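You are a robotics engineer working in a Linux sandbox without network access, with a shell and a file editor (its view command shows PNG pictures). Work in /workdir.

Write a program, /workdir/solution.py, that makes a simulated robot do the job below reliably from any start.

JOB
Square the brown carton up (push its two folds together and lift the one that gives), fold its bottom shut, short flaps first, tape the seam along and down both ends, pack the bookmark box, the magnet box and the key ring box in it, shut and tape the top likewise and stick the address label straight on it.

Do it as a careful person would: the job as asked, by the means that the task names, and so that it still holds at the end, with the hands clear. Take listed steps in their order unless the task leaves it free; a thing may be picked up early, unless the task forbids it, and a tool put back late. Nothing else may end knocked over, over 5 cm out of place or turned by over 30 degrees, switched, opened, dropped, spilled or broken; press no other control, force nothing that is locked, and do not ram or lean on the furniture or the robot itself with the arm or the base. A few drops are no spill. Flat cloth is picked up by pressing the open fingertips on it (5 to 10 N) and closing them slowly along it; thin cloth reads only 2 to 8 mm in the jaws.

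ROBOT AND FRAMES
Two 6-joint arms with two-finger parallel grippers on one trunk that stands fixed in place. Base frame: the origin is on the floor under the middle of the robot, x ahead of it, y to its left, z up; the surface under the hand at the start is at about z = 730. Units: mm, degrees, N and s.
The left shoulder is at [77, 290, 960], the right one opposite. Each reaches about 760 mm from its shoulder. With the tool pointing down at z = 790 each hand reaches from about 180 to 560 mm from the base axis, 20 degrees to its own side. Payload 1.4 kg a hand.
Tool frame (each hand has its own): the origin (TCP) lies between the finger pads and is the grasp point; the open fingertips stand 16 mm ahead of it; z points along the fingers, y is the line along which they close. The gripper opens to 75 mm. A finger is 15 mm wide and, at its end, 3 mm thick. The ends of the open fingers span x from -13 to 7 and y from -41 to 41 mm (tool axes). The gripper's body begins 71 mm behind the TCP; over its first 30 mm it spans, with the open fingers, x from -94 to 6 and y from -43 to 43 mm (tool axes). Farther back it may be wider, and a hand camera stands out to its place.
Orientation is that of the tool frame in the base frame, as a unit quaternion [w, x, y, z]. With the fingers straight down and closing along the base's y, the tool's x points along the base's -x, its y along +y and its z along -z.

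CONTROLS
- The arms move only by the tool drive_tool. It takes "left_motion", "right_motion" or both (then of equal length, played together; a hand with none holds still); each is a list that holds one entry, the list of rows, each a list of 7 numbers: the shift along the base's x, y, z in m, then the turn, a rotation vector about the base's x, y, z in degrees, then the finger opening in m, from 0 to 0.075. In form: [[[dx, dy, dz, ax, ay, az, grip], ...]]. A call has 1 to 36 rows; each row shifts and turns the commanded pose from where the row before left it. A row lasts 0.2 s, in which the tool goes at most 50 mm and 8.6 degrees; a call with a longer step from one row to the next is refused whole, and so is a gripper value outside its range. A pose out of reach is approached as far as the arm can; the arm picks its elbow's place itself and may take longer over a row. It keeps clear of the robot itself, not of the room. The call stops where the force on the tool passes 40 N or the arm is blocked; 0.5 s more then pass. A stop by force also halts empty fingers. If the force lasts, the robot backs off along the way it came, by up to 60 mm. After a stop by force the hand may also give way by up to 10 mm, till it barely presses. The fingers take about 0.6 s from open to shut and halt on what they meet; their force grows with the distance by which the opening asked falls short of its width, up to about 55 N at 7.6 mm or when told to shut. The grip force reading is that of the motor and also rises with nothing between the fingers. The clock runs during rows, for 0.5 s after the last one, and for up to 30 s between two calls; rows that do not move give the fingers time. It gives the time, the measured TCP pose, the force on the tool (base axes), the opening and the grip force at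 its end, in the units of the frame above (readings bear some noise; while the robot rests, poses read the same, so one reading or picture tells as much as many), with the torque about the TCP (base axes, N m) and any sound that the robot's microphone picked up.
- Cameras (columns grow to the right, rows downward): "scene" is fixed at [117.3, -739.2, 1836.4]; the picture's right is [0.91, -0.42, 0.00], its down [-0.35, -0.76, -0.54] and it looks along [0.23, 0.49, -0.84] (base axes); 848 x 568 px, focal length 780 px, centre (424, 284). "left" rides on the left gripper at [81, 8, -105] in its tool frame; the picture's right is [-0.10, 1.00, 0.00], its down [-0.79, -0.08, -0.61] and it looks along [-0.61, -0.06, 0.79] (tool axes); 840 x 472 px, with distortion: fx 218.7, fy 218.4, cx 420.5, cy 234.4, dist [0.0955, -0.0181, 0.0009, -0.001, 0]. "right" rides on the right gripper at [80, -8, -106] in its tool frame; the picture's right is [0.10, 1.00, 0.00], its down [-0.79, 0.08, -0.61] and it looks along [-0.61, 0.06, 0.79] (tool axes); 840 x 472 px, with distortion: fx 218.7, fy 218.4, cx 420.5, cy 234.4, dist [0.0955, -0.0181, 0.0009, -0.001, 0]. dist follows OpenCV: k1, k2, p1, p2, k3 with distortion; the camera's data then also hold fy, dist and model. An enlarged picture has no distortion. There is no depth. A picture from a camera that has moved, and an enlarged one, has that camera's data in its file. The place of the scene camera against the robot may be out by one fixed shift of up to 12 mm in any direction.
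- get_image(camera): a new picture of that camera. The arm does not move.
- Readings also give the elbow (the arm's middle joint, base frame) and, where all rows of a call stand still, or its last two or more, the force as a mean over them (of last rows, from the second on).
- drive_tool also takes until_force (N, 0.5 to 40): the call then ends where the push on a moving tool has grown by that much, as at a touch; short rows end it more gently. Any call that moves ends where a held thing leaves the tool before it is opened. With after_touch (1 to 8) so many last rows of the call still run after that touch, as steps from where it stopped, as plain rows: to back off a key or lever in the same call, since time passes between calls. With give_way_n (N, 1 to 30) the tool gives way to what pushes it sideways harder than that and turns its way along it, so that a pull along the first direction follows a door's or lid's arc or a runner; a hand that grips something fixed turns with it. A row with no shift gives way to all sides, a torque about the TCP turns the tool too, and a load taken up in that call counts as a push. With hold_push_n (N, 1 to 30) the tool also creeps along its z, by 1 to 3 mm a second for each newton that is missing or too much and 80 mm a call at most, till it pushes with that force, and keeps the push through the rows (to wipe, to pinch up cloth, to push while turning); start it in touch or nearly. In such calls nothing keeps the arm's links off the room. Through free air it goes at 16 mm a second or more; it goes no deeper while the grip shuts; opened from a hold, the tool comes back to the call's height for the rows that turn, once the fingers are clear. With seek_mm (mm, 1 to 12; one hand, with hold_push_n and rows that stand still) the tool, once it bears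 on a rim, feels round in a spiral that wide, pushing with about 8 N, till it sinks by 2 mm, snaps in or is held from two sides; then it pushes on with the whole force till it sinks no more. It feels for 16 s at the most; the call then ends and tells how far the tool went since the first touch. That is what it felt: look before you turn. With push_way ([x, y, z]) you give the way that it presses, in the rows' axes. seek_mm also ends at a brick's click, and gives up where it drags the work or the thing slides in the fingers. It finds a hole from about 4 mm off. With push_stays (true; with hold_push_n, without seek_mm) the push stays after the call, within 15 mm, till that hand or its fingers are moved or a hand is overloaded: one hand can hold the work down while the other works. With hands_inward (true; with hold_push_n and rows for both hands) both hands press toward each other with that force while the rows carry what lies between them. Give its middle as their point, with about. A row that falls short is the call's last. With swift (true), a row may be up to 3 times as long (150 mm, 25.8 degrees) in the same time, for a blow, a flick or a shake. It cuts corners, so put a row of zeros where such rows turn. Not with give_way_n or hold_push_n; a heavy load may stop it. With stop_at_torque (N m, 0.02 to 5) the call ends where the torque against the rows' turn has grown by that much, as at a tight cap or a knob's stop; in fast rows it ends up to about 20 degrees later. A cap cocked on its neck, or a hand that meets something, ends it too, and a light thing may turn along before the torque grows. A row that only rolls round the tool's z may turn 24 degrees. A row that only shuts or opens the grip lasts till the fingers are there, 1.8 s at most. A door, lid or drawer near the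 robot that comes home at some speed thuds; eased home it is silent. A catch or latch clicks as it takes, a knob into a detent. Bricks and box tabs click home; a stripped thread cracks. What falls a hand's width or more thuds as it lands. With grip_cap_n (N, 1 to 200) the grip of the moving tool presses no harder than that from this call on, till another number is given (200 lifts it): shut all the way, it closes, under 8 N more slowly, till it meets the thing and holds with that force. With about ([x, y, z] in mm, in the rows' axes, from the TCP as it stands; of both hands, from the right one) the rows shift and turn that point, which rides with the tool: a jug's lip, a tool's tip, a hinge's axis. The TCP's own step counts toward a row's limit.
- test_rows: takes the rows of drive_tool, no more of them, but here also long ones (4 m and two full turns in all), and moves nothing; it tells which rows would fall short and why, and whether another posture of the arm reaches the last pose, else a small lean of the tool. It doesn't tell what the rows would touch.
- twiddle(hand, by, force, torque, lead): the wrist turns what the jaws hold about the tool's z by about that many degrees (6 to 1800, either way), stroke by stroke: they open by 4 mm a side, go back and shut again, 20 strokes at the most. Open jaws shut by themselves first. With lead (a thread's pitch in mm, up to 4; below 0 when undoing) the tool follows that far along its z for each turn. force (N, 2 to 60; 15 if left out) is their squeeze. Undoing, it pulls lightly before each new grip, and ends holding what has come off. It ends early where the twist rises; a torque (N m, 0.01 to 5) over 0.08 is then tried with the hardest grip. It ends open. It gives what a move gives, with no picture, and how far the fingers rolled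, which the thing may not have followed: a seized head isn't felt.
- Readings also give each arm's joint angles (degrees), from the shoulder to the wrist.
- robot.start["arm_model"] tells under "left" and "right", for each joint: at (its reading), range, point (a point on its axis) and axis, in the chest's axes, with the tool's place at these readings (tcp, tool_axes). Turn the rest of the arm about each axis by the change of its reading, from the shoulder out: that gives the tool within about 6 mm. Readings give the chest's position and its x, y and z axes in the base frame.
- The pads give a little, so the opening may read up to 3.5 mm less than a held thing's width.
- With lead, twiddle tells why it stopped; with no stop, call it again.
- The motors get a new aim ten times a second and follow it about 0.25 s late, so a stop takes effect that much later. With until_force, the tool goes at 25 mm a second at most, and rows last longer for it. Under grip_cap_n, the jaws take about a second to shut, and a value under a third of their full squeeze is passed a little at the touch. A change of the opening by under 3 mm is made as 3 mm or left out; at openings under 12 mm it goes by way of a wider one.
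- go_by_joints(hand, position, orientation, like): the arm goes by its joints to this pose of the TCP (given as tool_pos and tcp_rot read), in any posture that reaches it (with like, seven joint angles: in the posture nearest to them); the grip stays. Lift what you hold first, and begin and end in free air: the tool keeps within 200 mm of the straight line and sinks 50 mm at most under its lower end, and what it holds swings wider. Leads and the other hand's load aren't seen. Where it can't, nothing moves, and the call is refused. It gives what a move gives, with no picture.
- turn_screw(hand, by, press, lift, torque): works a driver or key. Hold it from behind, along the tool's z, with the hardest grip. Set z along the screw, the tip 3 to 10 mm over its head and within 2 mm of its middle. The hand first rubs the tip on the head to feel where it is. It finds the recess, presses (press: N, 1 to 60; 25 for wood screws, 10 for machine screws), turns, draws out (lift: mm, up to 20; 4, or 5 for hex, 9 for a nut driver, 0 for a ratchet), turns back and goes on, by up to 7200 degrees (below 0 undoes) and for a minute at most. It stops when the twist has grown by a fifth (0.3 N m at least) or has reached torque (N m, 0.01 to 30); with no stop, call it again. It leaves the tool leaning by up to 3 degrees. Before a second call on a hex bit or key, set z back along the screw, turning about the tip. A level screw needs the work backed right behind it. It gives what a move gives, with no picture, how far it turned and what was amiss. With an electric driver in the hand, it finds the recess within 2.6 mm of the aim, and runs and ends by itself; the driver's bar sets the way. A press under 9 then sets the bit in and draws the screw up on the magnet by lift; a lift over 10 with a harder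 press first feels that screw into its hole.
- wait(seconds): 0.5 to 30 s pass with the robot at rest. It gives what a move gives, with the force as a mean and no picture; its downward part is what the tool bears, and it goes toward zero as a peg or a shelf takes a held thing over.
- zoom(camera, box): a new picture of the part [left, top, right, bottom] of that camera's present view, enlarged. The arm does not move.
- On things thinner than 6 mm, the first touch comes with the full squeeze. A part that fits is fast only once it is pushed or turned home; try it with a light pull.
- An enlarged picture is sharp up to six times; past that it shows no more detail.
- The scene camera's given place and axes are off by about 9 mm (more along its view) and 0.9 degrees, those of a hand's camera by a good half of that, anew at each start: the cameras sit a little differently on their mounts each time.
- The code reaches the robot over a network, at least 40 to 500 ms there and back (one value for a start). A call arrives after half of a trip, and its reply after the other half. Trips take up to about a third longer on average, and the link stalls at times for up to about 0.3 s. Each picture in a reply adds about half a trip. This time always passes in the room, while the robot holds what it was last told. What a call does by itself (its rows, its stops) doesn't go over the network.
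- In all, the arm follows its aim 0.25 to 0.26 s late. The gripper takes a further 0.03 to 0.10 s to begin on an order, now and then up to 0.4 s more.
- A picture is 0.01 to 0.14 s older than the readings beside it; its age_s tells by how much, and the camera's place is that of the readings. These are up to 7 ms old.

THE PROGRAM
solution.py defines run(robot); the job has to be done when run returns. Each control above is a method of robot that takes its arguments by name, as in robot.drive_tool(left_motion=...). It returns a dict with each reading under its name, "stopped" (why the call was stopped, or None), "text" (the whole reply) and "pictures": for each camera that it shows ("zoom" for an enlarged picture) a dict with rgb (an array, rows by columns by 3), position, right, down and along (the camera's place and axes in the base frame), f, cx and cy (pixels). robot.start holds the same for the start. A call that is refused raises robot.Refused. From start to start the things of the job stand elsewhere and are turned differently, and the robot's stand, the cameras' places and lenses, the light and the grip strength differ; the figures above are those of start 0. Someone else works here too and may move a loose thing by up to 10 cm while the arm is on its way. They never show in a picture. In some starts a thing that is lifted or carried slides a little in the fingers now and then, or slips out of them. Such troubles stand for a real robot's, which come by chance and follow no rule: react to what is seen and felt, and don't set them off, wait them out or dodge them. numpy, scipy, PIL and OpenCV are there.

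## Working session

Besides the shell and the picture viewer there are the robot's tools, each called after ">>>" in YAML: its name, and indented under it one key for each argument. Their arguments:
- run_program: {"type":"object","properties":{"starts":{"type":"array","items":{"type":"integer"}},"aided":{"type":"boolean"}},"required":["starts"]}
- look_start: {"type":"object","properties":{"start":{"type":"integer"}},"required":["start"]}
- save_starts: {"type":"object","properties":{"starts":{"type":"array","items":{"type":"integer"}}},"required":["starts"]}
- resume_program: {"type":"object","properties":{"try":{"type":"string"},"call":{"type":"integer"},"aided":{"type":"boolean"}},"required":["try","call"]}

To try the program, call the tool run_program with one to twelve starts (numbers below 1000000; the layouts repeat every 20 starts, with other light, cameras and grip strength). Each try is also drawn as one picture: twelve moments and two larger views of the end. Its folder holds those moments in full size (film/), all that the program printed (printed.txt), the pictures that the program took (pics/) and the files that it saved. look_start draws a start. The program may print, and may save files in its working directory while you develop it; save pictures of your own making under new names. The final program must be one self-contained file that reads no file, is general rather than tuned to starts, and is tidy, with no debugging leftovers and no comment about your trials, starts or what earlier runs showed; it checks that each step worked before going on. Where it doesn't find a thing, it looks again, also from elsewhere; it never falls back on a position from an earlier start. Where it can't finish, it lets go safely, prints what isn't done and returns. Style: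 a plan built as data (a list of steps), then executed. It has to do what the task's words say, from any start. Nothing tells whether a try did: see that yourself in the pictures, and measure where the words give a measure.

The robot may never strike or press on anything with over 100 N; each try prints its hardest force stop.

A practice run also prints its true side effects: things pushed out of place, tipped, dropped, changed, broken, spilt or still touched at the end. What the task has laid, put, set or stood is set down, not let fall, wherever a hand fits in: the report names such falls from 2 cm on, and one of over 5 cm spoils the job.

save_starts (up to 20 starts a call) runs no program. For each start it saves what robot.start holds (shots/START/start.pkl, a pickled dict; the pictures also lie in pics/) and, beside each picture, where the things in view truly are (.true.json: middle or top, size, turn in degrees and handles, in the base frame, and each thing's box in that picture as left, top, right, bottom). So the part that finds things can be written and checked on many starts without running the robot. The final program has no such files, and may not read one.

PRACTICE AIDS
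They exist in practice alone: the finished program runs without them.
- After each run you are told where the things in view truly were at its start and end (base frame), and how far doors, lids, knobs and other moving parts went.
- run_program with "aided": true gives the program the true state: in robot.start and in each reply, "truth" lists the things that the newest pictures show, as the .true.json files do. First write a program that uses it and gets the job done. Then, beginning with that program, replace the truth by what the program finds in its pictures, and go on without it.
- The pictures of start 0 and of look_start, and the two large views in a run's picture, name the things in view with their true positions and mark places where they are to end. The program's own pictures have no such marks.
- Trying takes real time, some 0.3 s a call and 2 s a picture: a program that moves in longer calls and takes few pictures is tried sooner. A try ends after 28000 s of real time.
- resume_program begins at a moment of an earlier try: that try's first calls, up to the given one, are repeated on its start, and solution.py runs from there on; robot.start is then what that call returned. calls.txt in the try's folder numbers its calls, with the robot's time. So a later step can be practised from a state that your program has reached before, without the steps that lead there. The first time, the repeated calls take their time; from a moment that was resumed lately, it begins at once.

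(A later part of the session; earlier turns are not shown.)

View /workdir/w/a.png

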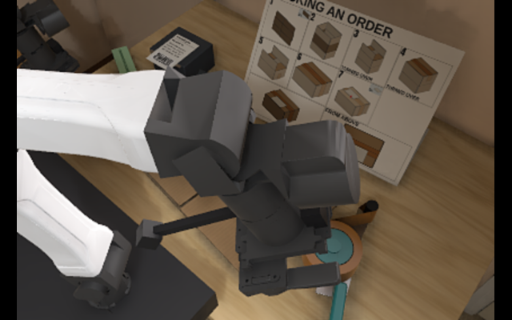

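```bash
cd /workdir/dev; cat > /tmp/w3.py <<'E'
import sys; sys.path.insert(0,'/workdir/dev')
from why import *
from off import View
@dataclass(frozen=True)
class E(Thing):
    def edges(self): return [(vec(0,-380,0),vec(0,380,0))]
for r in ('072_start3','072_start11','072_start8'):
    job=obj(r,'state01'); V=views_of(r,job.rig); o=[]
    for x in range(110,180,4):
        for z in range(790,910,4):
            f=refine(E(vec(x,0,z),np.eye(3)),V,[],(),(2,)); o.append((round((f.match-.2)*f.seen),x,z,round(f.match,2)))
    print(r,sorted(o)[::-1][:6])
E
python3 /tmp/w3.py 2>&1 | cut -c1-260
```

```text
072_start3 [(1615, 174, 798, 0.86), (1181, 170, 794, 0.69), (1117, 170, 790, 0.66), (1083, 174, 794, 0.63), (1079, 170, 858, 0.75), (960, 174, 802, 0.6)]
072_start11 [(1645, 158, 794, 0.82), (1502, 162, 794, 0.73), (1449, 162, 798, 0.73), (1290, 158, 790, 0.66), (1205, 162, 858, 0.82), (1148, 158, 798, 0.65)]
072_start8 [(1241, 162, 798, 0.67), (1238, 158, 794, 0.68), (1183, 162, 862, 0.79), (936, 166, 802, 0.55), (925, 158, 858, 0.66), (753, 154, 790, 0.49)]
```

```bash
cd /workdir/dev; cat > /tmp/w3.py <<'E'
exec(open('/tmp/w2.py').read().split('def dist')[0].replace("print([t","0 and print([t"))
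def f(v,ret=False):
    S=stacked([spanning((-160,-420,796),(160,420,860)),spanning((-140,-v[1],300),(v[0],v[1],800)),spanning((0,300-v[3],850),(v[2],300+v[3],v[4]))])
    G=gaps(B[...,:3].reshape(-1,3),S).min(0).reshape(B.shape[:2])-B[...,3]; g=np.min([G[:,P==n].min(1)-m for n,m in zip(N,v[5:])],0)
    if ret: return g
    return np.logaddexp(0,np.where(Y,g,-g)/2).clip(0,8).mean()
for v0 in ([100,150,110,50,960,0,0,0,0,0],):
    r=minimize(f,v0,method='Powell',options=dict(xtol=.5,ftol=1e-3,maxfev=900)); g=f(r.x,True); print(r.x.round(),r.fun,((g<0)!=Y).sum(),np.percentile(g[Y],[90,97,100]).round(),np.percentile(g[~Y],[0,3,10]).round())
g=f([90,150,110,50,960,0,0,0,0,0],True); print(((g<0)!=Y).sum(),np.percentile(g[Y],[80,90,97,99,100]).round(),np.percentile(g[~Y],[0,3,10]).round())
E
python3 /tmp/w3.py 2>&1 | cut -c1-200
```

```text
[100. 150. 114.  51. 982.   5.  -7. -11. -10. -15.] 0.15016603289509112 54 [-4.  2. 13.] [-8. -4.  0.]
113 [-9. -4.  2.  6. 10.] [-18. -14.  -7.]
```

```bash
cd /workdir/dev; cat > /tmp/e1.py <<'E'
import sys; sys.path.insert(0,'/workdir/dev')
from ed import sub
sub('b','''ROBOT_BODY = [spanning((-140, -410, 843), (140, 410, 893)), spanning((-80, -45, 890), (10, 45, 1900))]
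''','''PLATE_FRONT, PLATE_Z = 161, (796, 860)  # the plate on which the arms stand
ROBOT_BODY = [spanning((-160, -420, PLATE_Z[0]), (PLATE_FRONT, 420, PLATE_Z[1])), spanning((-80, -45, 850), (10, 45, 1900)),
              spanning((-140, -150, 0), (95, 150, 800)), *(spanning((10, y - 50, 850), (112, y + 50, 980)) for y in (300, -300))]
OWN_BODY = stacked(ROBOT_BODY)
''')
sub('b','''    def solve(self, aim):''','''    def room(self, q, grip, own, solids):
        """The distance of the arm's bulk from the solids, and from the robot's body as the robot itself reckons it."""
        least = (gaps(own[:-5, :3], solids) - own[:-5, 3]).min()
        if (gaps(own[:-5, :3], OWN_BODY) - own[:-5, 3]).min() > 50:
            return least
        read = balls(self.hand, chain(self.hand, q - self.model.error(q)), grip)[:-5]
        return min(least, (gaps(read[:, :3], OWN_BODY) - read[:, 3]).min() - 2)

    def solve(self, aim):''')
sub('b','return min((gaps(own[:-5, :3], solids) - own[:-5, 3]).min(), apart(own, other))','return min(self[hand].room(q, grip, own, solids), apart(own, other))')
sub('b','close[depth > 26].min(), (gaps(own[:-5, :3], solids) - own[:-5, 3]).min())','close[depth > 26].min(), self[hand].room(q, aim.grip, own, solids))')
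sub('c','''def level(rig, table, views):
    """Shifts and tilts the frame in which the arms are reckoned, so that the table lies level at its height."""
    tilt = spin(np.degrees(np.cross(table.rotation[:, 2], UP)))
    corner = at_height(table.centre, TABLE_Z)
''','''def level(rig, table, views, shift):
    """Shifts and tilts the frame in which the arms are reckoned, so that the table lies level at its height."""
    tilt = spin(np.degrees(np.cross(table.rotation[:, 2], UP)))
    corner = at_height(table.centre + shift, TABLE_Z)
''')
sub('d','''@dataclass(frozen=True)
class Leaflet(''','''@dataclass(frozen=True)
class Plate(Thing):
    """The front of the plate on which the arms stand."""
    spacing = 20

    def edges(self):
        return [(vec(PLATE_FRONT, -380, z), vec(PLATE_FRONT, 380, z)) for z in PLATE_Z]


@dataclass(frozen=True)
class Leaflet(''')
sub('f','''    job.things["table"] = level(rig, table.thing, views)
    for name in ("leaflet", FEEDER, *BOXES, GUN, CARTON):
        job.things[name] = refine(job.things[name], views, job.screens(name), ("x", "y", "yaw"), (4, 3, 2, 2)).thing
''','''    plate = locate(Plate(vec(0, 0, 0), np.eye(3)), views, [], {"x": 21}, ["z"])
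    shift = vec(-plate.thing.centre[0] * (plate.match > GOOD_MATCH), 0, 0)
    job.things["table"] = level(rig, table.thing, views, shift)
    for name in ("leaflet", FEEDER, *BOXES, GUN, CARTON):
        thing = job.things[name].varied("x", shift[0])
        job.things[name] = refine(thing, views, job.screens(name), ("x", "y", "yaw"), (4, 3, 2, 2)).thing
''')
E
python3 /tmp/e1.py; cat > /tmp/w3.py <<'E'
import sys; sys.path.insert(0,'/workdir/dev')
from why import *
from off import View,locate
for n in (2,3,6,8,11,13,17):
    r=f'072_start{n}'; job=obj(r,'state01'); V=views_of(r,job.rig); f=locate(Plate(vec(0,0,0),np.eye(3)),V,[],{'x':21},['z'])
    print(n,f.thing.centre.round(),round(f.match,2),f.seen,(job.things['magnet box'].centre-true_things(n)['magnet box']['centre']).round(),end=' | ')
E
python3 /tmp/w3.py 2>&1 | cut -c1-560;  V=1 timeout 550 python3 dry3.py 1 6 2>&1 | cut -c1-200
```

```text
2 [-14.   0.   0.] 1 1000 [-12.  -2.   0.] | 3 [14.  0.  0.] 1 1000 [ 9. -2.  0.] | 6 [7. 0. 0.] 1 1000 [2. 1. 0.] | 8 [0. 0. 0.] 1 1000 [-0. -5.  0.] | 11 [0. 0. 0.] 1 1000 [-1. -4.  0.] | 13 [0. 0. 0.] 1 1000 [ 1. -3.  0.] | 17 [-7.  0.  0.] 1 1000 [-10.  -0.   0.] | 
1 FAIL 3 Trouble('no room to open the carton') square_up:1996 lay_ready:1941 choose:35 22c 5p 4s lttgr:2@460,-600,45 mttg:4=10 otc:-5@372,-150,-4
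2 ok 79c 22p 3s lttgr:41@440,-620,35 mttg:33=0 stcu:20 stcu:20 ftsf:34@380,-80,0
3 ok 95c 28p 10s lttgr:41@340,-620,35 mttg:64=0 otc:10@404,-210,-12(5s) stc:59 stc:78 stcu:20 stcu:20 ftsf:34@380,-80,0
4 ok 95c 28p 13s lttgr:41@340,-660,35 mttg:55=0 otc:4@396,-170,-8 stc:27 stc:42 otc:4@396,-170,-8 stcu:9 stcu:9 ftsf:34@380,-80,0
5 FAIL 1 Trouble('there is no room to set the boxes aside') clear_boxes:1721 0c 0p 4s
6 ok 85c 26p 9s lttgr:28@440,-620,35 mttg:28=10 otc:10@396,-230,-8 stc:23 stc:25 stcu:16 stcu:16 ftsf:25@380,-80,8
8 ok 64c 22p 19s lttgr:6@460,-600,35 mttg:16=0 otc:10@404,-170,-12(18s) stc:62 stc:78 stcu:20 stcu:20 ftsf:34@380,-80,0
9 ok 85c 26p 6s lttgr:40@320,-620,35 mttg:62=0 otc:10@404,-190,8 stc:58 stc:77 stcu:16 stcu:16 ftsf:34@380,-80,0
11 ok 85c 26p 18s lttgr:35@420,-620,35 mttg:41=20 otc:10@476,-190,8(15s) stc:59 stc:78 stcu:20 stcu:20 ftsf:34@380,-80,0
12 ok 85c 26p 17s lttgr:28@440,-620,35 mttg:36=20 otc:10@492,-190,-12(15s) stc:25 stc:81 stcu:18 stcu:18 ftsf:34@380,-80,0
13 ok 95c 28p 32s lttgr:39@440,-620,35 mttg:39=10 otc:10@444,-70,12(27s) stc:24 stc:78 stcu:20 stcu:20 ftsf:34@380,-80,0
15 ok 85c 26p 13s lttgr:28@440,-620,35 mttg:40=30 otc:10@452,-170,-12(11s) stc:26 stc:81 stcu:20 stcu:20 ftsf:34@380,-80,0
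17 ok 85c 26p 25s lttgr:41@420,-620,35 mttg:34=0 otc:10@468,-170,-8(22s) stc:59 stc:78 stcu:20 stcu:20 ftsf:34@380,-80,0
18 ok 85c 26p 13s lttgr:40@360,-620,35 mttg:63=0 otc:7@396,-250,-12 stc:35 stc:62 otc:7@396,-250,-12 stcu:8 stcu:8 ftsf:23@380,-80,0
19 FAIL 2 Trouble('no room to move the tape gun') ready_gun:1791 shift_gun:1765 choose:35 11c 2p 1s lttgr:22@460,-600,35 mttg:-213=30
```

```bash
cd /workdir/dev; cat > /tmp/w1.py <<'E'
import sys; sys.path.insert(0,'/workdir/dev')
from why import *
for n,x,y,yaw in ((11,460,-170,0),(1,372,-150,-4),(1,366,-170,0),(1,366,-230,0),(4,396,-170,-8)):
    job=state(n,3); st=next(standing_places(job,62)); c=job.carton.placed(vec(x,y,0),yaw)
    print(n,near(job,c),*['|'+why(job,[{LEFT:layer_hold(c,t).up(u)} for u in (14,60)]) for t in (27,15)],*['||'+why(job,M(c,best_tilt(job,partial(M,c))[0])) for M in (lift_moments, stop_moments, push_moments)])
    way,m=best(raisings(c.sheared(62),st),lambda w,l:raising_ease(job,w,l))
    print('   stand',st.centre.round(),round(m),why(job,[{LEFT:before_flap(way[0][1])},{LEFT:way[0][1].gripping(50),'at':way[0][0]},{LEFT:off_flap(*way[-1])}]+[{LEFT:a} for _,a in way[1:]]),[near(job,p) for p,_ in way[3::2]])
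E
python3 /tmp/w1.py
```

```text
11  | | || || ||
   stand [420. -90. 861.] 20 1l:body-at(20) ['', '', '']
1 leaflet:-5 label:-2 |0l:body-robot(-25) 1l:body-robot(-9) |0l:body-robot(-5) 1l:body-robot(7) || ||0l:finger-label(6) 0l:finger-magnet(5) 1l:finger-label(18) 1l:finger-magnet(-1) ||
   stand [340. -90. 861.] 9 1l:body-at(12) ['label:13', 'magnet:9', 'leaflet:27']
1 leaflet:5 label:14 |0l:body-robot(-28) 1l:body-robot(-11) |0l:body-robot(-10) 1l:body-robot(5) || ||0l:finger-magnet(16) 1l:finger-magnet(10) ||
   stand [340. -90. 861.] 16 1l:finger-robot(16) 1l:finger-at(16) ['label:28', 'magnet:18', 'leaflet:27']
1 leaflet:5 |0l:body-robot(-28) 1l:body-robot(-11) |0l:body-robot(-10) 1l:body-robot(5) || || ||
   stand [340. -90. 861.] 16 1l:finger-robot(16) 1l:finger-at(16) ['', '', 'leaflet:27']
4 leaflet:4 label:6 |0l:body-robot(-0) 1l:body-robot(3) |0l:body-robot(19) || ||0l:finger-label(11) 0l:finger-key(10) 1l:finger-key(7) ||
   stand [380. -90. 861.] 9 1l:body-at(10) ['label:19', 'key:9', '']
```

```bash
cd /workdir/dev; cat > /tmp/e1.py <<'E'
import sys; sys.path.insert(0,'/workdir/dev')
from ed import sub
sub('h','(30, 60), (-45, -65)) if few','(30, 60), (-30, -60)) if few')
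sub('h','(27, 21, 15), 8)','(27, 21, 15, 9), 6)')
sub('h','return tilt, margin - (27 - tilt) / 3','return tilt, min(margin + 4, tilt - 5)')
E
python3 /tmp/e1.py; cat > /tmp/w1.py <<'E'
import sys; sys.path.insert(0,'/workdir/dev')
from why import *
for n in (19,1,8):
    job=state(n,2); g=job.things[GUN]; print(n,{k.split()[0]:(*map(int,t.centre[:2]),round(t.yaw)) for k,t in job.things.items()})
    print('  carry',[why(job,gun_moments(carrying_grasp(g,t)),[GUN]) for t in (0,15,30,45)])
job=surveyed(5); print({k.split()[0]:(*map(int,t.centre[:2]),round(t.yaw)) for k,t in job.things.items()})
for name in BOXES:
    b=job.things[name]; g,m=best(BOX_GRASPS,lambda g,f:grasp_ease(job,LEFT,name,b,g,f)); print(name,g,round(m),why(job,[{LEFT:box_aim(b,g)},{LEFT:box_aim(b,g).up(60)}],[name]),len(box_places(job,name)),best_move(job,LEFT,name,box_places(job,name))[1])
E
python3 /tmp/w1.py; cat c8.py | cut -c1-330; cat c9.py | cut -c1-330
```

```text
19 {'table': (307, 310, 0), 'leaflet': (771, -184, -6), 'label': (697, 155, 24), 'bookmark': (534, 236, -41), 'key': (392, 142, 32), 'tape': (672, -524, -1), 'carton': (499, -182, -29), 'magnet': (352, 290, 0)}
  carry ['0r:far-47 1r:far-51', '0r:far-28 1r:far-32', '1r:far-13', '']
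1 {'table': (118, 258, 0), 'leaflet': (502, -245, 0), 'label': (524, 85, -17), 'bookmark': (329, 201, 0), 'magnet': (357, 117, 7), 'tape': (363, -612, 10), 'carton': (281, -253, -38), 'key': (463, 228, 90)}
  carry ['', '', '', '0r:cam-table(5)']
8 {'table': (250, 356, 0), 'leaflet': (716, -134, -3), 'label': (649, 188, -24), 'bookmark': (456, 272, -33), 'magnet': (499, 112, -4), 'key': (355, 128, -48), 'tape': (528, -516, 24), 'carton': (369, -137, 8)}
  carry ['1r:J4=83(16)', '', '', '']
{'table': (145, 210, 0), 'leaflet': (519, -251, -8), 'label': (428, 95, 4), 'bookmark': (230, -14, -78), 'magnet': (321, -20, -77), 'key': (277, 122, -8), 'tape': (363, -648, 4), 'carton': (325, -344, -7)}
bookmark box Grasp(tilt=-20, offset=15, flip=0, lean=0) 16 0l:finger-magnet(16) 0l:finger-table(18) 0 -inf
magnet box Grasp(tilt=0, offset=15, flip=0, lean=-12) 24  0 -inf
key ring box Grasp(tilt=0, offset=15, flip=0, lean=-12) 11 0l:finger-label(11) 120 10.856118140881126
ROLLER=V(142,-51,0); N0=np.array([[0,1,0],[0,0,-1],[-1,0,0.]])
GP,GR=V(-38,-17,0),tool(0,18,180)
def gun(b):
    b.look('right'); t=[t for n,t in b.truth.items() if 'gun' in n]
    return {k:t[0].get(k) for k in('centre','yaw','tilt','handles')} if t else dict(centre=[439,-498,759],yaw=3)
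def take_gun(b):
    travel(b,right=(V(400,-510,900),tool(0),60)); t=gun(b); print(t); c=V(*t['centre']); Q=Rz(t['yaw']); h='right'
    G=V(-60,-17,0); at=lambda Q,up,g:{h:(c+Q@G+[0,0,up],Q@tool(0),g)}
    travel(b,**at(Q,110,60)); b.go(at(Q,0,60),tag='at handle'); b.go(at(Q,0,0),grip_cap_n=200,tag='grip')
    Q1=Rz(45); b.go(at(Q,15,0),v=8,tag='lift'); print(gun(b)); b.go(at(Q1,15,0),at(Q1,0,0),v=8,w=5,tag='turned'); b.go(at(Q1,0,60)); b.go(at(Q1,120,60))
    t=gun(b); print(t); c=V(*t['centre']); Q=Q1 if DRY else Rz(t['yaw'])
    at=lambda up,g:{h:(c+Q@GP+[0,0,up],Q@GR,g)}
    travel(b,**at(110,60)); b.go(at(0,60),tag='at handle'); b.go(at(0,0),tag='grip'); print(gun(b)); b.go(at(120,0),v=15,tag='lift'); b.zoom_at(c+[0,0,120],250); print(gun(b))
def gunpose(c,Q,u,dz,psi,w=0):
    R=Q@Rz(-90)@N0@Rz(psi); o=c+Q@[w,u,52.7+dz]; return (o+R@(GP-ROLLER),R@GR,0)
def gunframe(b):
    t=gun(b); p,R=b.pose('right'); Rg=R@GR.T
    if DRY: return p+Rg@(ROLLER-GP),Rg
    a=unit(Rg@[-94,-17,0]); m=unit(V(*t['handles'][0])-t['centre']); Rg=rv(np.degrees(np.cross(a,m)))@Rg
    return V(*t['centre'])+Rg@ROLLER,Rg
def where(b,tag,pic=True):
    b.look(); c,Q=upright(b); o,Rg=gunframe(b); print('   ',tag,'roller w,u,dz',Q.T@(o-c)-[0,0,52.7],'rot',rotvec(Q.T@Rg@(Rz(-90)@N0).T),'c',c)
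    if pic: b.zoom_at(o,200)
class Gun:
    def __init__(s,b,c,Q): s.b,s.c,s.Q=b,c+[0,0,52.7],Q; s.dp=V(0,0,0); s.dR=np.eye(3); s.off=V(0,0,0); s.offR=np.eye(3)
    def rot(s,psi): return s.Q@Rz(-90)@N0@Rz(psi)
    def read(s):
        p,R=s.b.pose('right'); R=R@GR.T; return s.Q.T@(p+R@(ROLLER-GP)-s.c)+s.off,s.offR@R
    def calib(s):
        o,Rg=gunframe(s.b); x,R=s.read(); s.off=s.off+s.Q.T@(o-s.c)-x; s.offR=Rg@R.T@s.offR; print('off',s.off,rotvec(s.offR))
    def at(s,u,dz,psi,pu=0,pz=0):
        R=s.dR@s.rot(psi); p=s.c+s.Q@(V(0,u,dz)+s.dp)+R@(GP-ROLLER)
        return dict(right=(*loaded('right',p,R@GR,s.Q@[0,pu,-pz],GR.T@(ROLLER-GP),(V(0,0,4.6),GR.T@(V(20,-10,0)-GP))),0))
    def go(s,u,dz,psi,pu=0,pz=0,free=(1,1,1),v=8,tag=None):
        s.b.go(s.at(u,dz,psi,pu,pz),v=v,w=4); x,R=s.read(); s.dp=s.dp+.7*V(*free)*(V(0,u,dz)-x)
        e=s.Q.T@rotvec(s.rot(psi)@R.T)*V(min(free),1,1); s.dR=rv(s.Q@e*.5)@s.dR
        print('#%d'%s.b.n,tag or '',(u,dz,psi),'at',x,'e',e,'dp',s.dp,'F',s.Q.T@s.b.force('right'),'L',s.Q.T@s.b.force('left'))
def gun_boxes(o,R):
    at=lambda p:o+R@(V(*p)-ROLLER)
    return [box(at((45,8,0)),R@Rz(a),[52,22,29]) for a in(0,45,90,135)]+[box(at((-80,-17,0)),R,[75,11,20]),box(at((115,-35,0)),R,[38,28,29])]
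def put_gun(b,c,yaw):
    Q=Rz(yaw); at=lambda up,g:dict(right=(V(*c,759+up)+Q@GP,Q@GR,g))
    travel(b,**at(150,0)); b.go(at(35,0),tag='above'); print(gun(b))
    b.go(at(-10,0),v=4,until_force=4,tag='down'); print(gun(b)); b.go(dict(right=(None,None,60)),lax=True); shift(b,'right',[0,0,130]); print(gun(b))
def grip(h,c,R,beta,i,side,at,off):
    k=1 if h=='left' else -1; n=V(0,k,0); d=V(np.sin(np.radians(beta)),0,-np.cos(np.radians(beta)))
    z=-n*cs(i)[0]+d*cs(i)[1]; Rt=frame(z,side*n); tip=V(7,0,16) if side<0 else V(-13,0,14)
    p=c+R@(n*(113.4+max(off,-2))+at-Rt@tip)
    return (*loaded(h,p,R@Rt,R@n*min(off,0),tip),44)
def tip_over(b,s1,y1,sq=7,az=22,v=12,groups=((1,2),(3,4),(5,6,7),(8,)),come=True):
    c,Q=upright(b); s0=c[:2]; y0=np.degrees(np.arctan2(Q[1,0],Q[0,0])); P=[]
    for t,k,up in((0,0,0),(0,.1,32),(15,.3,32),(30,.5,32),(45,.7,32),(60,.85,32),(75,1,32),(90,1,28),(90,1,5)):
        R=Rz(y0+(y1-y0)*k)@Ry(t); low=max(-(R@V(x,0,z))[2] for x in(-83.4,83.4) for z in(-131,53))
        P.append((V(*(s0+(V(*s1)-s0)*k),730+low+up),R))
    G=dict(left=(60,35,1,V(0,0,az)),right=(70,55,-1,V(0,0,az)))
    def at(i,off,up=0): return {h:grip(h,P[i][0]+[0,0,up],P[i][1],*G[h],off) for h in H}
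    if come: travel(b,**at(0,45,100)); b.go(at(0,45))
    b.go(at(0,15),tag='beside')
    b.go(at(0,-sq),v=5,tag='squeeze')
    for k in groups:
        b.go(*[at(i,-sq) for i in k],v=v,w=v*.42,tag='turn'); b.look(); c,R,_=carton(b); print('   err',c-P[k[-1]][0],rotvec(R@(P[k[-1]][1]@Ry(-90)).T))
    b.go(at(8,10),v=6,lax=True); b.go(at(8,45),at(8,60,50),tag='let go'); travel(b,left=(V(400,250,980),tool(-20,20)),right=(V(400,-380,980),tool(0,20)))
def rigid(b):
    t=b.truth['left wall']; a=unit(t['axis']); e=unit(V(*t['pivot'])-t['centre']); n=unit(np.cross(e,a)); return V(*t['centre'])+111.7*n,a,n
def upright(b):
    c,a,n=rigid(b); d=-n if n[1]<0 else n; return c,Rz(np.degrees(np.arctan2(d[1],d[0]))-90)
def carton(b):
    """tube x points from the end that is to go up"""
    c,a,n=rigid(b); x=a; y=-n; return c,np.column_stack([x,y,np.cross(x,y)]),90
```

```bash
cd /workdir/dev; cat > /tmp/e1.py <<'E'
import sys; sys.path.insert(0,'/workdir/dev')
from ed import sub
sub('d','''beyond the near or the left edge."""''','''beyond the near edge or a side edge."""''')
sub('d','return max(-local[:, 0].min(), local[:, 1].max())','return max(-local[:, 0].min(), local[:, 1].max(), -self.width - local[:, 1].min())')
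sub('g','''        if (place.outline[:, 1].min() > WORK_EDGE + 8 and table.overhang(place.outline) < 12 and place.centre[0] > 200
                and gaps(place.outline, solids).min() > 19 and gaps(jaws, solids).min() > 10):
            places.append((y + 0.15 * x + 0.2 * abs(yaw), place))''','''        if (place.outline[:, 1].min() > WORK_EDGE + 8 and table.overhang(place.outline) < 45 and place.centre[0] > 215
                and gaps(place.outline, solids).min() > 19 and gaps(jaws, solids).min() > 10):
            places.append((y + 0.15 * x + 0.2 * abs(yaw) + 3 * max(0, table.overhang(place.outline) - 12), place))''')
sub('g','''def carrying_grasp(gun, tilt=0):
    return gun_aim(gun, -60, leaning(0, tilt))''','''def carrying_grasp(gun, along=-60, tilt=10):
    return gun_aim(gun, along, leaning(0, tilt))''')
sub('g','''    tilt = choose((0, 10, 20, 30, -10), lambda tilt, floor: rig.ease(
        [moment for place in (gun, target) for moment in gun_moments(carrying_grasp(place, tilt))], [GUN], floor),
        "move the tape gun", enough=15)
    pick_gun(job, lambda place: carrying_grasp(place, tilt))''','''    grasp = choose(itertools.product((-60, -85, -110), (0, 10, 20, 30, 38, -10)), lambda grasp, floor: rig.ease(
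        [moment for place in (gun, target) for moment in gun_moments(carrying_grasp(place, *grasp))], [GUN], floor),
        "move the tape gun", enough=12)
    pick_gun(job, lambda place: carrying_grasp(place, *grasp))''')
sub('g','gun_moments(carrying_grasp(place, 10))','gun_moments(carrying_grasp(place))')
E
python3 /tmp/e1.py; cat > /tmp/w1.py <<'E'
import sys; sys.path.insert(0,'/workdir/dev')
from why import *
print([(n,*map(int,true_things(n)['teal tape gun']['centre'][:2]),int(true_things(n)['teal tape gun']['yaw'])) for n in range(20) if 'teal tape gun' in true_things(n)])
for n in (1,8):
    job=state(n,2); g=job.things[GUN].placed(vec(440,-620,0),35)
    print(why(job,gun_moments(carrying_grasp(g))+gun_moments(working_grasp(g)),[GUN]),near(job,g,[GUN]),job.space(g,GUN,overhang=70),g.outline[:,1].max())
E
python3 /tmp/w1.py;  V=1 timeout 550 python3 dry3.py 1 6 1 5 8 11 13 19 2>&1 | cut -c1-200
```

```text
[(18, 368, -621, 2)]
2r:finger-table(1)  91.3253769490828 -536.5066107792147
0r:cam-table(-12) 2r:finger-table(-14) 3r:finger-table(7)  14.179286133229652 -536.5066107792147
1 FAIL 3 Trouble('no room to slide the carton') square_up:1996 lay_ready:1945 drag:1905 choose:35 22c 5p 4s lttgr:2@460,-600,45 mttg:8 otc:0@372,-170,0 stc:21 stc:1
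5 FAIL 1 Trouble('there is no room to set the boxes aside') clear_boxes:1721 0c 0p 6s
8 ok 64c 22p 2s lttgr:6@460,-600,35 mttg:16 otc:20@420,-190,0 stc:62 stc:78 stcu:19 stcu:19 ftsf:34@380,-80,0
11 ok 85c 26p 4s lttgr:35@420,-620,35 mttg:41 otc:20@452,-170,-8 stc:59 stc:78 stcu:20 stcu:20 ftsf:34@380,-80,0
13 ok 95c 28p 5s lttgr:39@440,-620,35 mttg:39 otc:20@420,-170,0 stc:24 stc:78 stcu:20 stcu:20 ftsf:34@380,-80,0
19 ok 69c 20p 3s lttgr:22@460,-600,35 mttg:36 stcu:20 stcu:20 ftsf:34@380,-80,0
```

```bash
cd /workdir/dev; cat > /tmp/e1.py <<'E'
import sys; sys.path.insert(0,'/workdir/dev')
from ed import sub
sub('h','''def drag_tip(carton, hand, depth, tilt):
    return tip_at(at_height(carton.at(0, 115 * SIDE[hand], depth), TABLE_Z + 7), leaning(-10 * SIDE[hand], tilt))''','''def drag_tip(carton, hand, depth, tilt, inward):
    return tip_at(at_height(carton.at(0, 115 * SIDE[hand], depth), TABLE_Z + 7), leaning(-inward * SIDE[hand], tilt))''')
sub('h','(15, 0, 30, 40, -12))','(15, 0, 30, 40, -12), (10, 45, 80))')
E
python3 /tmp/e1.py; cat > /tmp/w1.py <<'E'
import sys; sys.path.insert(0,'/workdir/dev')
from why import *
job=surveyed(5); print(surveyed(1).things[GUN].centre)
for name in BOXES:
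    b=job.things[name]; P=box_places(job,name); mv,m=best_move(job,LEFT,name,P); print(name,len(P),m,mv and (mv[0].centre.round(),mv[0].yaw,mv[1]),[(*map(int,p.centre[:2]),round(p.yaw)) for p in P[:12:2]])
E
python3 /tmp/w1.py;  V=1 timeout 550 python3 dry3.py 1 6 1 2>&1 | cut -c1-200
```

```text
[ 363.4 -612.7  759. ]
bookmark box 2 11.50046273036698 (array([221., 191., 742.]), 30.0, Grasp(tilt=-20, offset=15, flip=0, lean=0)) [(220, 191, 30)]
magnet box 0 -inf None []
key ring box 120 10.856118140881126 (array([266., 179., 744.]), 30.0, Grasp(tilt=0, offset=15, flip=0, lean=-12)) [(220, 191, 0), (235, 191, 0), (250, 191, 0), (265, 191, 0), (280, 191, 0), (295, 191, 0)]
1 ok 75c 24p 8s lttgr:2@460,-600,45 mttg:8 otc:0@372,-170,0 stc:27 stc:30 otc:0@372,-170,0 stcu:15 stcu:15 ftsf:26@380,-80,8
```

```bash
cd /workdir/dev; cat > /tmp/e1.py <<'E'
import sys; sys.path.insert(0,'/workdir/dev')
from ed import sub
sub('g','WORK_EDGE = 70  # the carton is worked on to the right of this y','WORK_EDGES = (70, 45, 20)  # the carton is worked on to the right of one of these y, the first if possible')
sub('g','def box_places(job, name):','def box_places(job, name, edge):')
sub('g','.min() > WORK_EDGE + 8','.min() > edge + 8')
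sub('g','def staging(job, names):','def staging(job, names, edge):')
sub('g','box_places(job, name))\n        if margin','box_places(job, name, edge))\n        if margin')
s=open('/workdir/fin/g_clear.py').read(); a=s.index('def clear_boxes'); b=s.index('# -- the tape gun')
s=s[:a]+'''def clearing(job):
    """The moves that leave the most room for the carton."""
    for edge in WORK_EDGES:
        in_the_way = {name for name in BOXES if job.things[name].outline[:, 1].min() < edge - 5}
        for order in (order for count in range(4) for order in itertools.permutations(BOXES, count)):
            moves = staging(job, order, edge) if in_the_way <= set(order) else None
            if moves is not None:
                return moves
    raise Trouble("there is no room to set the boxes aside")


def clear_boxes(job):
    """Sets the boxes that lie in the way of the carton aside, to the left."""
    for name, target, grasp in clearing(job):
        move_box(job, LEFT, name, target, grasp)


'''+s[b:]
open('/workdir/fin/g_clear.py','w').write(s)
E
python3 /tmp/e1.py; V=1 timeout 550 python3 dry3.py 1 6 5 2>&1 | cut -c1-200; ./bld from=072_start3:1 tries=1
```

```text
5 ok 95c 28p 32s lttgr:38@340,-660,35 mttg:55 otc:-2@372,-230,0(4s) stc:46 stc:57 otc:-2@380,-250,-4(4s) stcu:16 stcu:16 ftsf:25@380,-105,0
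resume 072_start3 62
```

>>> resume_program:
  try: "072_start3"
  call: 62
  aided: true

```text
start 3: the program crashed; ended at 176 s after 40 calls; force stops 0; side effects: none; picture: runs/076_start3/film.png
truly, at the start (base frame, mm): brown carton middle [402.0, -186.0, 732.0], turned -97.0 degrees; bookmark box middle [434.0, 128.0, 742.0], turned 64.0 degrees; brown carton inside top [358.0, -180.0, 813.0], turned -97.0 degrees; magnet box middle [391.0, -8.0, 746.0], turned 178.0 degrees; key ring box middle [268.0, 52.0, 744.0], turned 111.0 degrees; address label middle [547.0, 83.0, 805.0], turned -87.0 degrees; brown carton front bottom flap middle [312.0, -175.0, 732.0], turned to 0.0 degrees (shut 90.0, open 0.0); brown carton left bottom flap middle [319.0, -145.0, 738.0], turned to 0.0 degrees (shut 90.0, open 0.0); brown carton left wall middle [406.0, -156.0, 738.0], turned to 2.0 degrees (shut 90.0, open 0.0); brown carton back bottom flap middle [292.0, -333.0, 741.0], turned to 0.0 degrees (shut 90.0, open 0.0); brown carton back wall middle [383.0, -345.0, 741.0], turned to 178.0 degrees (shut 90.0, open 0.0); brown carton right bottom flap middle [292.0, -364.0, 735.0], turned to -0.0 degrees (shut 90.0, open 0.0); brown carton right wall middle [379.0, -375.0, 735.0], turned to 2.0 degrees (shut 90.0, open 0.0); brown carton left top flap middle [493.0, -167.0, 738.0], turned to 0.0 degrees (shut 90.0, open 0.0); brown carton front top flap middle [493.0, -197.0, 732.0], turned to 0.0 degrees (shut 90.0, open 0.0); brown carton back top flap middle [474.0, -356.0, 741.0], turned to 0.0 degrees (shut 90.0, open 0.0)
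truly, at the end (base frame, mm): bookmark box middle [466.0, 186.0, 742.0], turned 64.0 degrees; magnet box middle [284.0, 234.0, 746.0], turned 179.0 degrees; key ring box middle [210.0, 156.0, 744.0], turned 150.0 degrees; address label middle [547.0, 83.0, 805.0], turned -87.0 degrees; brown carton left bottom flap middle [319.0, -145.0, 738.0], turned to 0.0 degrees (shut 90.0, open 0.0); teal tape gun middle [351.0, -542.0, 759.0], turned 25.0 degrees; brown carton front bottom flap middle [312.0, -175.0, 732.0], turned to 0.0 degrees (shut 90.0, open 0.0); brown carton right bottom flap middle [292.0, -364.0, 735.0], turned to -0.0 degrees (shut 90.0, open 0.0); label feeder middle [573.0, 84.0, 767.0], turned -87.0 degrees; brown carton left wall middle [406.0, -156.0, 738.0], turned to 2.0 degrees (shut 90.0, open 0.0); brown carton back bottom flap middle [292.0, -333.0, 741.0], turned to 0.0 degrees (shut 90.0, open 0.0); brown carton back wall middle [383.0, -345.0, 741.0], turned to 178.0 degrees (shut 90.0, open 0.0); brown carton left top flap middle [493.0, -167.0, 738.0], turned to 0.0 degrees (shut 90.0, open 0.0); brown carton back top flap middle [474.0, -356.0, 741.0], turned to 0.0 degrees (shut 90.0, open 0.0); brown carton front top flap middle [493.0, -197.0, 732.0], turned to 0.0 degrees (shut 90.0, open 0.0)
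truly, parts that move: brown carton front bottom flap turns from 90 (shut) to 0 (open) degrees: 0 at the start, 0 to 0 on the way, 0 at the end; brown carton left bottom flap turns from 90 (shut) to 0 (open) degrees: 0 at the start, 0 to 0 on the way, 0 at the end; brown carton left wall turns from 90 (shut) to 0 (open) degrees: 2 at the start, 2 to 2 on the way, 2 at the end; brown carton back bottom flap turns from 90 (shut) to 0 (open) degrees: 0 at the start, 0 to 0 on the way, 0 at the end; brown carton back wall turns from 90 (shut) to 0 (open) degrees: 178 at the start, 178 to 178 on the way, 178 at the end; brown carton right bottom flap turns from 90 (shut) to 0 (open) degrees: -0 at the start, -0 to -0 on the way, -0 at the end; brown carton right wall turns from 90 (shut) to 0 (open) degrees: 2 at the start, 2 to 2 on the way, 2 at the end; brown carton left top flap turns from 90 (shut) to 0 (open) degrees: 0 at the start, 0 to 0 on the way, 0 at the end
About to set the boxes aside: the bookmark box has moved.
Traceback (most recent call last):
  File "solution.py", line 2324, in run
    _run(robot)
    ~~~~^^^^^^^
  File "solution.py", line 2223, in run
    if not attempt(job, step):
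           ~~~~~~~^^^^^^^^^^^
  File "solution.py", line 2316, in attempt
    if ok: dump(job, f'state{k + 1:02d}_{SPY[0].n + (RESUME[2] if RESUME else 0)}.pkl')
           ~~~~^^^^^^^^^^^^^^^^^^^^^^^^^^^^^^^^^^^^^^^^^^^^^^^^^^^^^^^^^^^^^^^^^^^^^^^^
  File "solution.py", line 2285, in dump
    with open(name, 'wb') as f: Pk(f).dump(o)
                                ~~~~~~~~~~^^^
_pickle.PicklingError: Can't pickle <class '<run_path>.Job'>: import of module '<run_path>' failed
```

```bash
cd /workdir/dev; python3 - <<'E'
import sys; sys.path.insert(0,'/workdir/dev')
from ed import sub
sub('/workdir/dev/hook.py',"        if isinstance(o, View): return 'view'\n","        if isinstance(o, View): return 'view'\n        if o is _Job: return 'class _Job'\n")
E
./G 076 "see|PRINT|>>" 10; ./bld from=072_start3:1 tries=1
```

```text
  see bookmark p1 m0.61/456 [445,124,742] y64 err[-17,-54,0] -0.2 REJECTED
  see bookmark p2 m0.53/636 [446,122,742] y64 err[-20,-64,0] -0.2 REJECTED
  see bookmark p2 m1.00/684 [476,183,742] y64 err[10,-3,0] 0.0 
PRINT About to set the boxes aside: the bookmark box has moved.
  see magnet p3 m1.00/492 [401,-10,746] y-2 err[10,-2,0] -0.0 
  see magnet p4 m1.00/492 [295,233,746] y-1 err[11,-1,0] 0.3 
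  see key p5 m0.88/312 [276,51,744] y-70 err[8,-1,0] -0.7 
  see key p6 m0.92/312 [219,155,744] y-30 err[9,-1,0] -0.1 
resume 072_start3 62
```

>>> resume_program:
  try: "072_start3"
  call: 62
  aided: true

```text
start 3: the program ran to its end; ended at 305 s after 112 calls; force stops 0; side effects: none; picture: runs/077_start3/film.png
truly, at the start (base frame, mm): brown carton middle [402.0, -186.0, 732.0], turned -97.0 degrees; bookmark box middle [434.0, 128.0, 742.0], turned 64.0 degrees; brown carton inside top [358.0, -180.0, 813.0], turned -97.0 degrees; magnet box middle [391.0, -8.0, 746.0], turned 178.0 degrees; key ring box middle [268.0, 52.0, 744.0], turned 111.0 degrees; address label middle [547.0, 83.0, 805.0], turned -87.0 degrees; brown carton front bottom flap middle [312.0, -175.0, 732.0], turned to 0.0 degrees (shut 90.0, open 0.0); brown carton left bottom flap middle [319.0, -145.0, 738.0], turned to 0.0 degrees (shut 90.0, open 0.0); brown carton left wall middle [406.0, -156.0, 738.0], turned to 2.0 degrees (shut 90.0, open 0.0); brown carton back bottom flap middle [292.0, -333.0, 741.0], turned to 0.0 degrees (shut 90.0, open 0.0); brown carton back wall middle [383.0, -345.0, 741.0], turned to 178.0 degrees (shut 90.0, open 0.0); brown carton right bottom flap middle [292.0, -364.0, 735.0], turned to -0.0 degrees (shut 90.0, open 0.0); brown carton right wall middle [379.0, -375.0, 735.0], turned to 2.0 degrees (shut 90.0, open 0.0); brown carton left top flap middle [493.0, -167.0, 738.0], turned to 0.0 degrees (shut 90.0, open 0.0); brown carton front top flap middle [493.0, -197.0, 732.0], turned to 0.0 degrees (shut 90.0, open 0.0); brown carton back top flap middle [474.0, -356.0, 741.0], turned to 0.0 degrees (shut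 90.0, open 0.0)
truly, at the end (base frame, mm): magnet box middle [286.0, 233.0, 746.0], turned 180.0 degrees; key ring box middle [199.0, 167.0, 744.0], turned 147.0 degrees; brown carton back wall middle [379.0, -67.0, 869.0], turned to 141.2 degrees (shut 90.0, open 0.0); brown carton back top flap middle [463.0, -44.0, 898.0], turned to 0.0 degrees (shut 90.0, open 0.0); brown carton back bottom flap middle [296.0, -91.0, 840.0], turned to 0.7 degrees (shut 90.0, open 0.0); brown carton right wall middle [409.0, -110.0, 818.0], turned to 38.8 degrees (shut 90.0, open 0.0); brown carton right top flap middle [489.0, -87.0, 846.0], turned to 0.0 degrees (shut 90.0, open 0.0); brown carton right bottom flap middle [329.0, -132.0, 790.0], turned to -0.2 degrees (shut 90.0, open 0.0); brown carton left wall middle [348.0, 104.0, 821.0], turned to 38.8 degrees (shut 90.0, open 0.0); brown carton left top flap middle [428.0, 126.0, 849.0], turned to 0.8 degrees (shut 90.0, open 0.0); brown carton left bottom flap middle [268.0, 82.0, 793.0], turned to -0.1 degrees (shut 90.0, open 0.0); leaflet middle [678.0, -315.0, 863.0], turned -83.0 degrees; brown carton front bottom flap middle [294.0, 38.0, 743.0], turned to 2.3 degrees (shut 90.0, open 0.0); teal tape gun middle [341.0, -615.0, 759.0], turned 37.0 degrees
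truly, parts that move: brown carton front bottom flap turns from 90 (shut) to 0 (open) degrees: 0 at the start, -0.2 to 2.3 on the way, 2.3 at the end; brown carton left bottom flap turns from 90 (shut) to 0 (open) degrees: 0 at the start, -0.1 to 0.3 on the way, -0.1 at the end; brown carton left wall turns from 90 (shut) to 0 (open) degrees: 2 at the start, 2 to 95.4 on the way, 38.8 at the end; brown carton back bottom flap turns from 90 (shut) to 0 (open) degrees: 0 at the start, 0 to 4.5 on the way, 0.7 at the end; brown carton back wall turns from 90 (shut) to 0 (open) degrees: 178 at the start, 84.6 to 178 on the way, 141.2 at the end; brown carton right bottom flap turns from 90 (shut) to 0 (open) degrees: -0 at the start, -2.1 to -0 on the way, -0.2 at the end; brown carton right wall turns from 90 (shut) to 0 (open) degrees: 2 at the start, 2 to 95.4 on the way, 38.8 at the end; brown carton left top flap turns from 90 (shut) to 0 (open) degrees: 0 at the start, 0 to 1 on the way, 0.8 at the end
About to set the boxes aside: the bookmark box has moved.
Trying to square the carton up: the carton can't be found.
Not done: square the carton up; stand it bottom up; set it square; fold the bottom's short flaps.
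```

```bash
cd /workdir/dev; sed -n '/== 2 lay/,$p' ../runs/077_start3/log.txt | grep -v "/s " | sed 's/ b:0,0,0,0 t:0,0,0,0//' | cut -c1-170
```

```text
== 2 lay the tape gun ready
#38 park:1471/t L[201,503,1023] F[1,0,-2] g75 
#39 view_from:1489/t R[322,-505,972] F[-1,2,0] g75 
  see tape p7 m0.85/1125 [354,-545,759] y24 err[3,-3,0] -0.7 
#41 approach:1540/t R[304,-584,834] F[-1,2,1] g75 
  see tape p8 m0.92/837 [354,-547,759] y25 err[3,-5,0] -0.2 
#43 pick_gun:1750/m R[304,-590,789] F[0,0,0] g60 
#45 pick_gun:1752/m R[303,-588,745] F[0,0,1] g60 
#48 pick_gun:1756/g R[306,-590,743] F[1,-1,4] g22 
#49 shift_gun:1773/m R[305,-670,764] F[-1,3,2] g22 
#50 set_down:1651/m R[306,-670,763] F[-2,3,6] g22 
#53 set_down:1653/m R[299,-669,752] F[1,3,29] g22 
#54 set_down:1655/g R[295,-669,732] F[0,2,0] g60 
#55 shift_gun:1775/m R[297,-672,820] F[0,0,0] g60 
#56 view_from:1489/t R[311,-578,972] F[0,-1,1] g75 
  see tape p9 m0.73/1170 [346,-618,759] y38 err[5,-3,0] 1.1 
== 2 done call 119 cpu 1
== 3 square the carton up
#58 approach:1540/t L[370,-146,787] F[-1,2,0] g0 
#59 approach:1540/t R[386,-383,788] F[0,0,0] g0 
  see carton p11 m0.85/3056 [401,-266,738] y-7 err[8,0,2]~2 sh3 fl[0,0,0,0] 
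#62 drag:1909/m L[371,-146,765] F[0,1,1] g0 R[387,-382,764] F[0,0,1] g0 
#65 drag:1911/m L[369,-145,736] F[-1,1,15] g0 R[385,-380,741] F[-2,1,25] g0 
#66 drag:1912/m L[367,-102,738] F[-1,-7,12] g0 R[408,-335,739] F[-2,-9,22] g0 c[402,-223,737] w2
#67 drag:1914/m L[363,-73,782] F[0,2,-1] g0 R[413,-306,785] F[3,0,0] g0 c[402,-208,736] w2
  see carton p13 m0.89/2832 [410,-210,738] y-1 err[8,-2,2]~2 sh3 fl[0,0,0,0] 
#70 approach:1540/t L[264,-142,792] F[-1,2,1] g0 
#71 approach:1540/t R[355,-413,791] F[-1,1,0] g0 
#72 approach:1540/t R[350,-410,789] F[2,0,0] g0 
  see carton p15 m0.82/2944 [410,-209,737] y-1 err[8,-1,1]~2 sh3 fl[0,0,0,0] 
#75 prise:1960/m L[265,-141,746] F[0,3,0] g0 R[350,-411,746] F[0,0,1] g0 
#78 prise:1962/f R[354,-410,730] F[1,-1,4] g0  >> stopped in row 6 (right hand): the force on the tool changed by as much as was asked
#79 prise:1963/m R[354,-409,731] F[1,0,-1] g0 
#80 prise:1964/f L[267,-142,730] F[1,-2,2] g0  >> stopped in row 7 (left hand): the force on the tool changed by as much as was asked
#81 prise:1965/m L[287,-142,738] F[0,2,0] g0 c[406,-208,736] w2
#82 prise:1966/m L[283,-140,728] F[-3,-2,25] g0 
#83 prise:1968/m R[352,-398,731] F[0,-5,2] g0 
#84 prise:1969/m R[353,-371,816] F[1,-5,-4] g0 c[406,-195,778] w33 b:0,-2,0,4 t:0,0,0,0
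#85 prise:1970/m R[351,-423,789] F[1,0,-1] g0 c[406,-206,747] w9 b:0,0,0,1 t:0,0,0,0
#86 prise:1972/m L[266,-142,786] F[-1,0,-2] g0 c[407,-206,746] w9 b:0,0,0,1 t:0,0,0,0
#87 approach:1540/t L[402,-7,801] F[1,-2,0] g0 
#88 approach:1540/t R[409,-409,807] F[-1,1,1] g18 
#89 approach:1540/t R[412,-408,810] F[-2,1,1] g18 
  see carton p17 m0.90/2064 [414,-209,747] y-2 err[7,-3,2]~3 sh10 fl[0,0,0,0] 
#92 push_folds:1983/m L[410,-9,747] F[-1,0,1] g0 R[410,-409,753] F[-1,0,0] g18 
#95 push_folds:1985/f L[412,-11,731] F[0,0,2] g0  >> stopped in row 5 (left hand): the force on the tool changed by as much as was asked
#96 push_folds:1986/m L[411,-11,730] F[-1,2,8] g0 
#97 push_folds:1987/m R[418,-228,877] F[2,-1,0] g18 c[414,-110,816] w95 b:0,0,1,1 t:0,0,0,0
#98 push_folds:1988/m R[419,-229,874] F[-1,-1,1] g18 c[415,-110,815] w95 b:0,0,1,1 t:0,0,0,0
#99 push_folds:1989/m L[393,110,899] F[1,0,-1] g0 c[396,-64,835] w53 b:0,0,1,1 t:1,0,1,0
#100 push_folds:1990/m R[418,-229,885] F[-2,1,1] g18 c[378,-3,820] w39 b:0,0,1,1 t:1,0,1,0
#101 push_folds:1992/m R[417,-289,946] F[-2,1,-2] g18 c[378,-3,820] w39 b:0,0,2,1 t:1,0,1,0
#102 view_from:1489/t L[353,-141,973] F[-1,2,-1] g75 
  see carton p18 m0.37/832 [407,-167,813] y-4 err[35,-31,-23]~128 sh85 fl[0,0,0,0] REJECTED
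  see carton p18 m0.46/1312 [347,-241,804] y0 err[-32,-105,-32]~128 sh62 fl[0,0,0,0] REJECTED
#104 view_from:1489/t L[423,-41,987] F[2,-1,0] g75 
#105 view_from:1489/t L[424,-42,990] F[-2,0,-2] g75 
  see carton p19 m0.45/2016 [423,-158,812] y-0 err[44,-22,-24]~128 sh79 fl[0,0,0,0] REJECTED
  see carton p19 m0.41/2864 [327,-241,804] y0 err[-52,-105,-32]~128 sh62 fl[0,0,0,0] REJECTED
#107 view_from:1489/t L[330,-155,979] F[-1,3,-1] g75 
  see carton p20 m0.33/3536 [424,-153,813] y-0 err[46,-17,-23]~128 sh83 fl[0,0,0,0] REJECTED
  see carton p20 m0.36/4544 [387,-241,804] y-2 err[13,-106,-32]~128 sh62 fl[0,0,0,0] REJECTED
#109 view_from:1489/t L[363,-101,1015] F[0,-2,0] g75 
  see carton p21 m0.30/5472 [421,-184,808] y-4 err[49,-48,-28]~128 sh68 fl[0,0,0,0] REJECTED
  see carton p21 m0.33/6144 [381,-243,804] y-2 err[7,-107,-32]~128 sh62 fl[0,0,0,0] REJECTED
PRINT Trying to square the carton up: the carton can't be found.
#111 back_off:2198/m L[354,-82,1061] F[-1,1,-1] g75 
#112 back_off:2198/m R[408,-320,1002] F[-1,1,-1] g18 
== 3 FAILED call 174 cpu 13
PRINT Not done: square the carton up; stand it bottom up; set it square; fold the bottom's short flaps.
```

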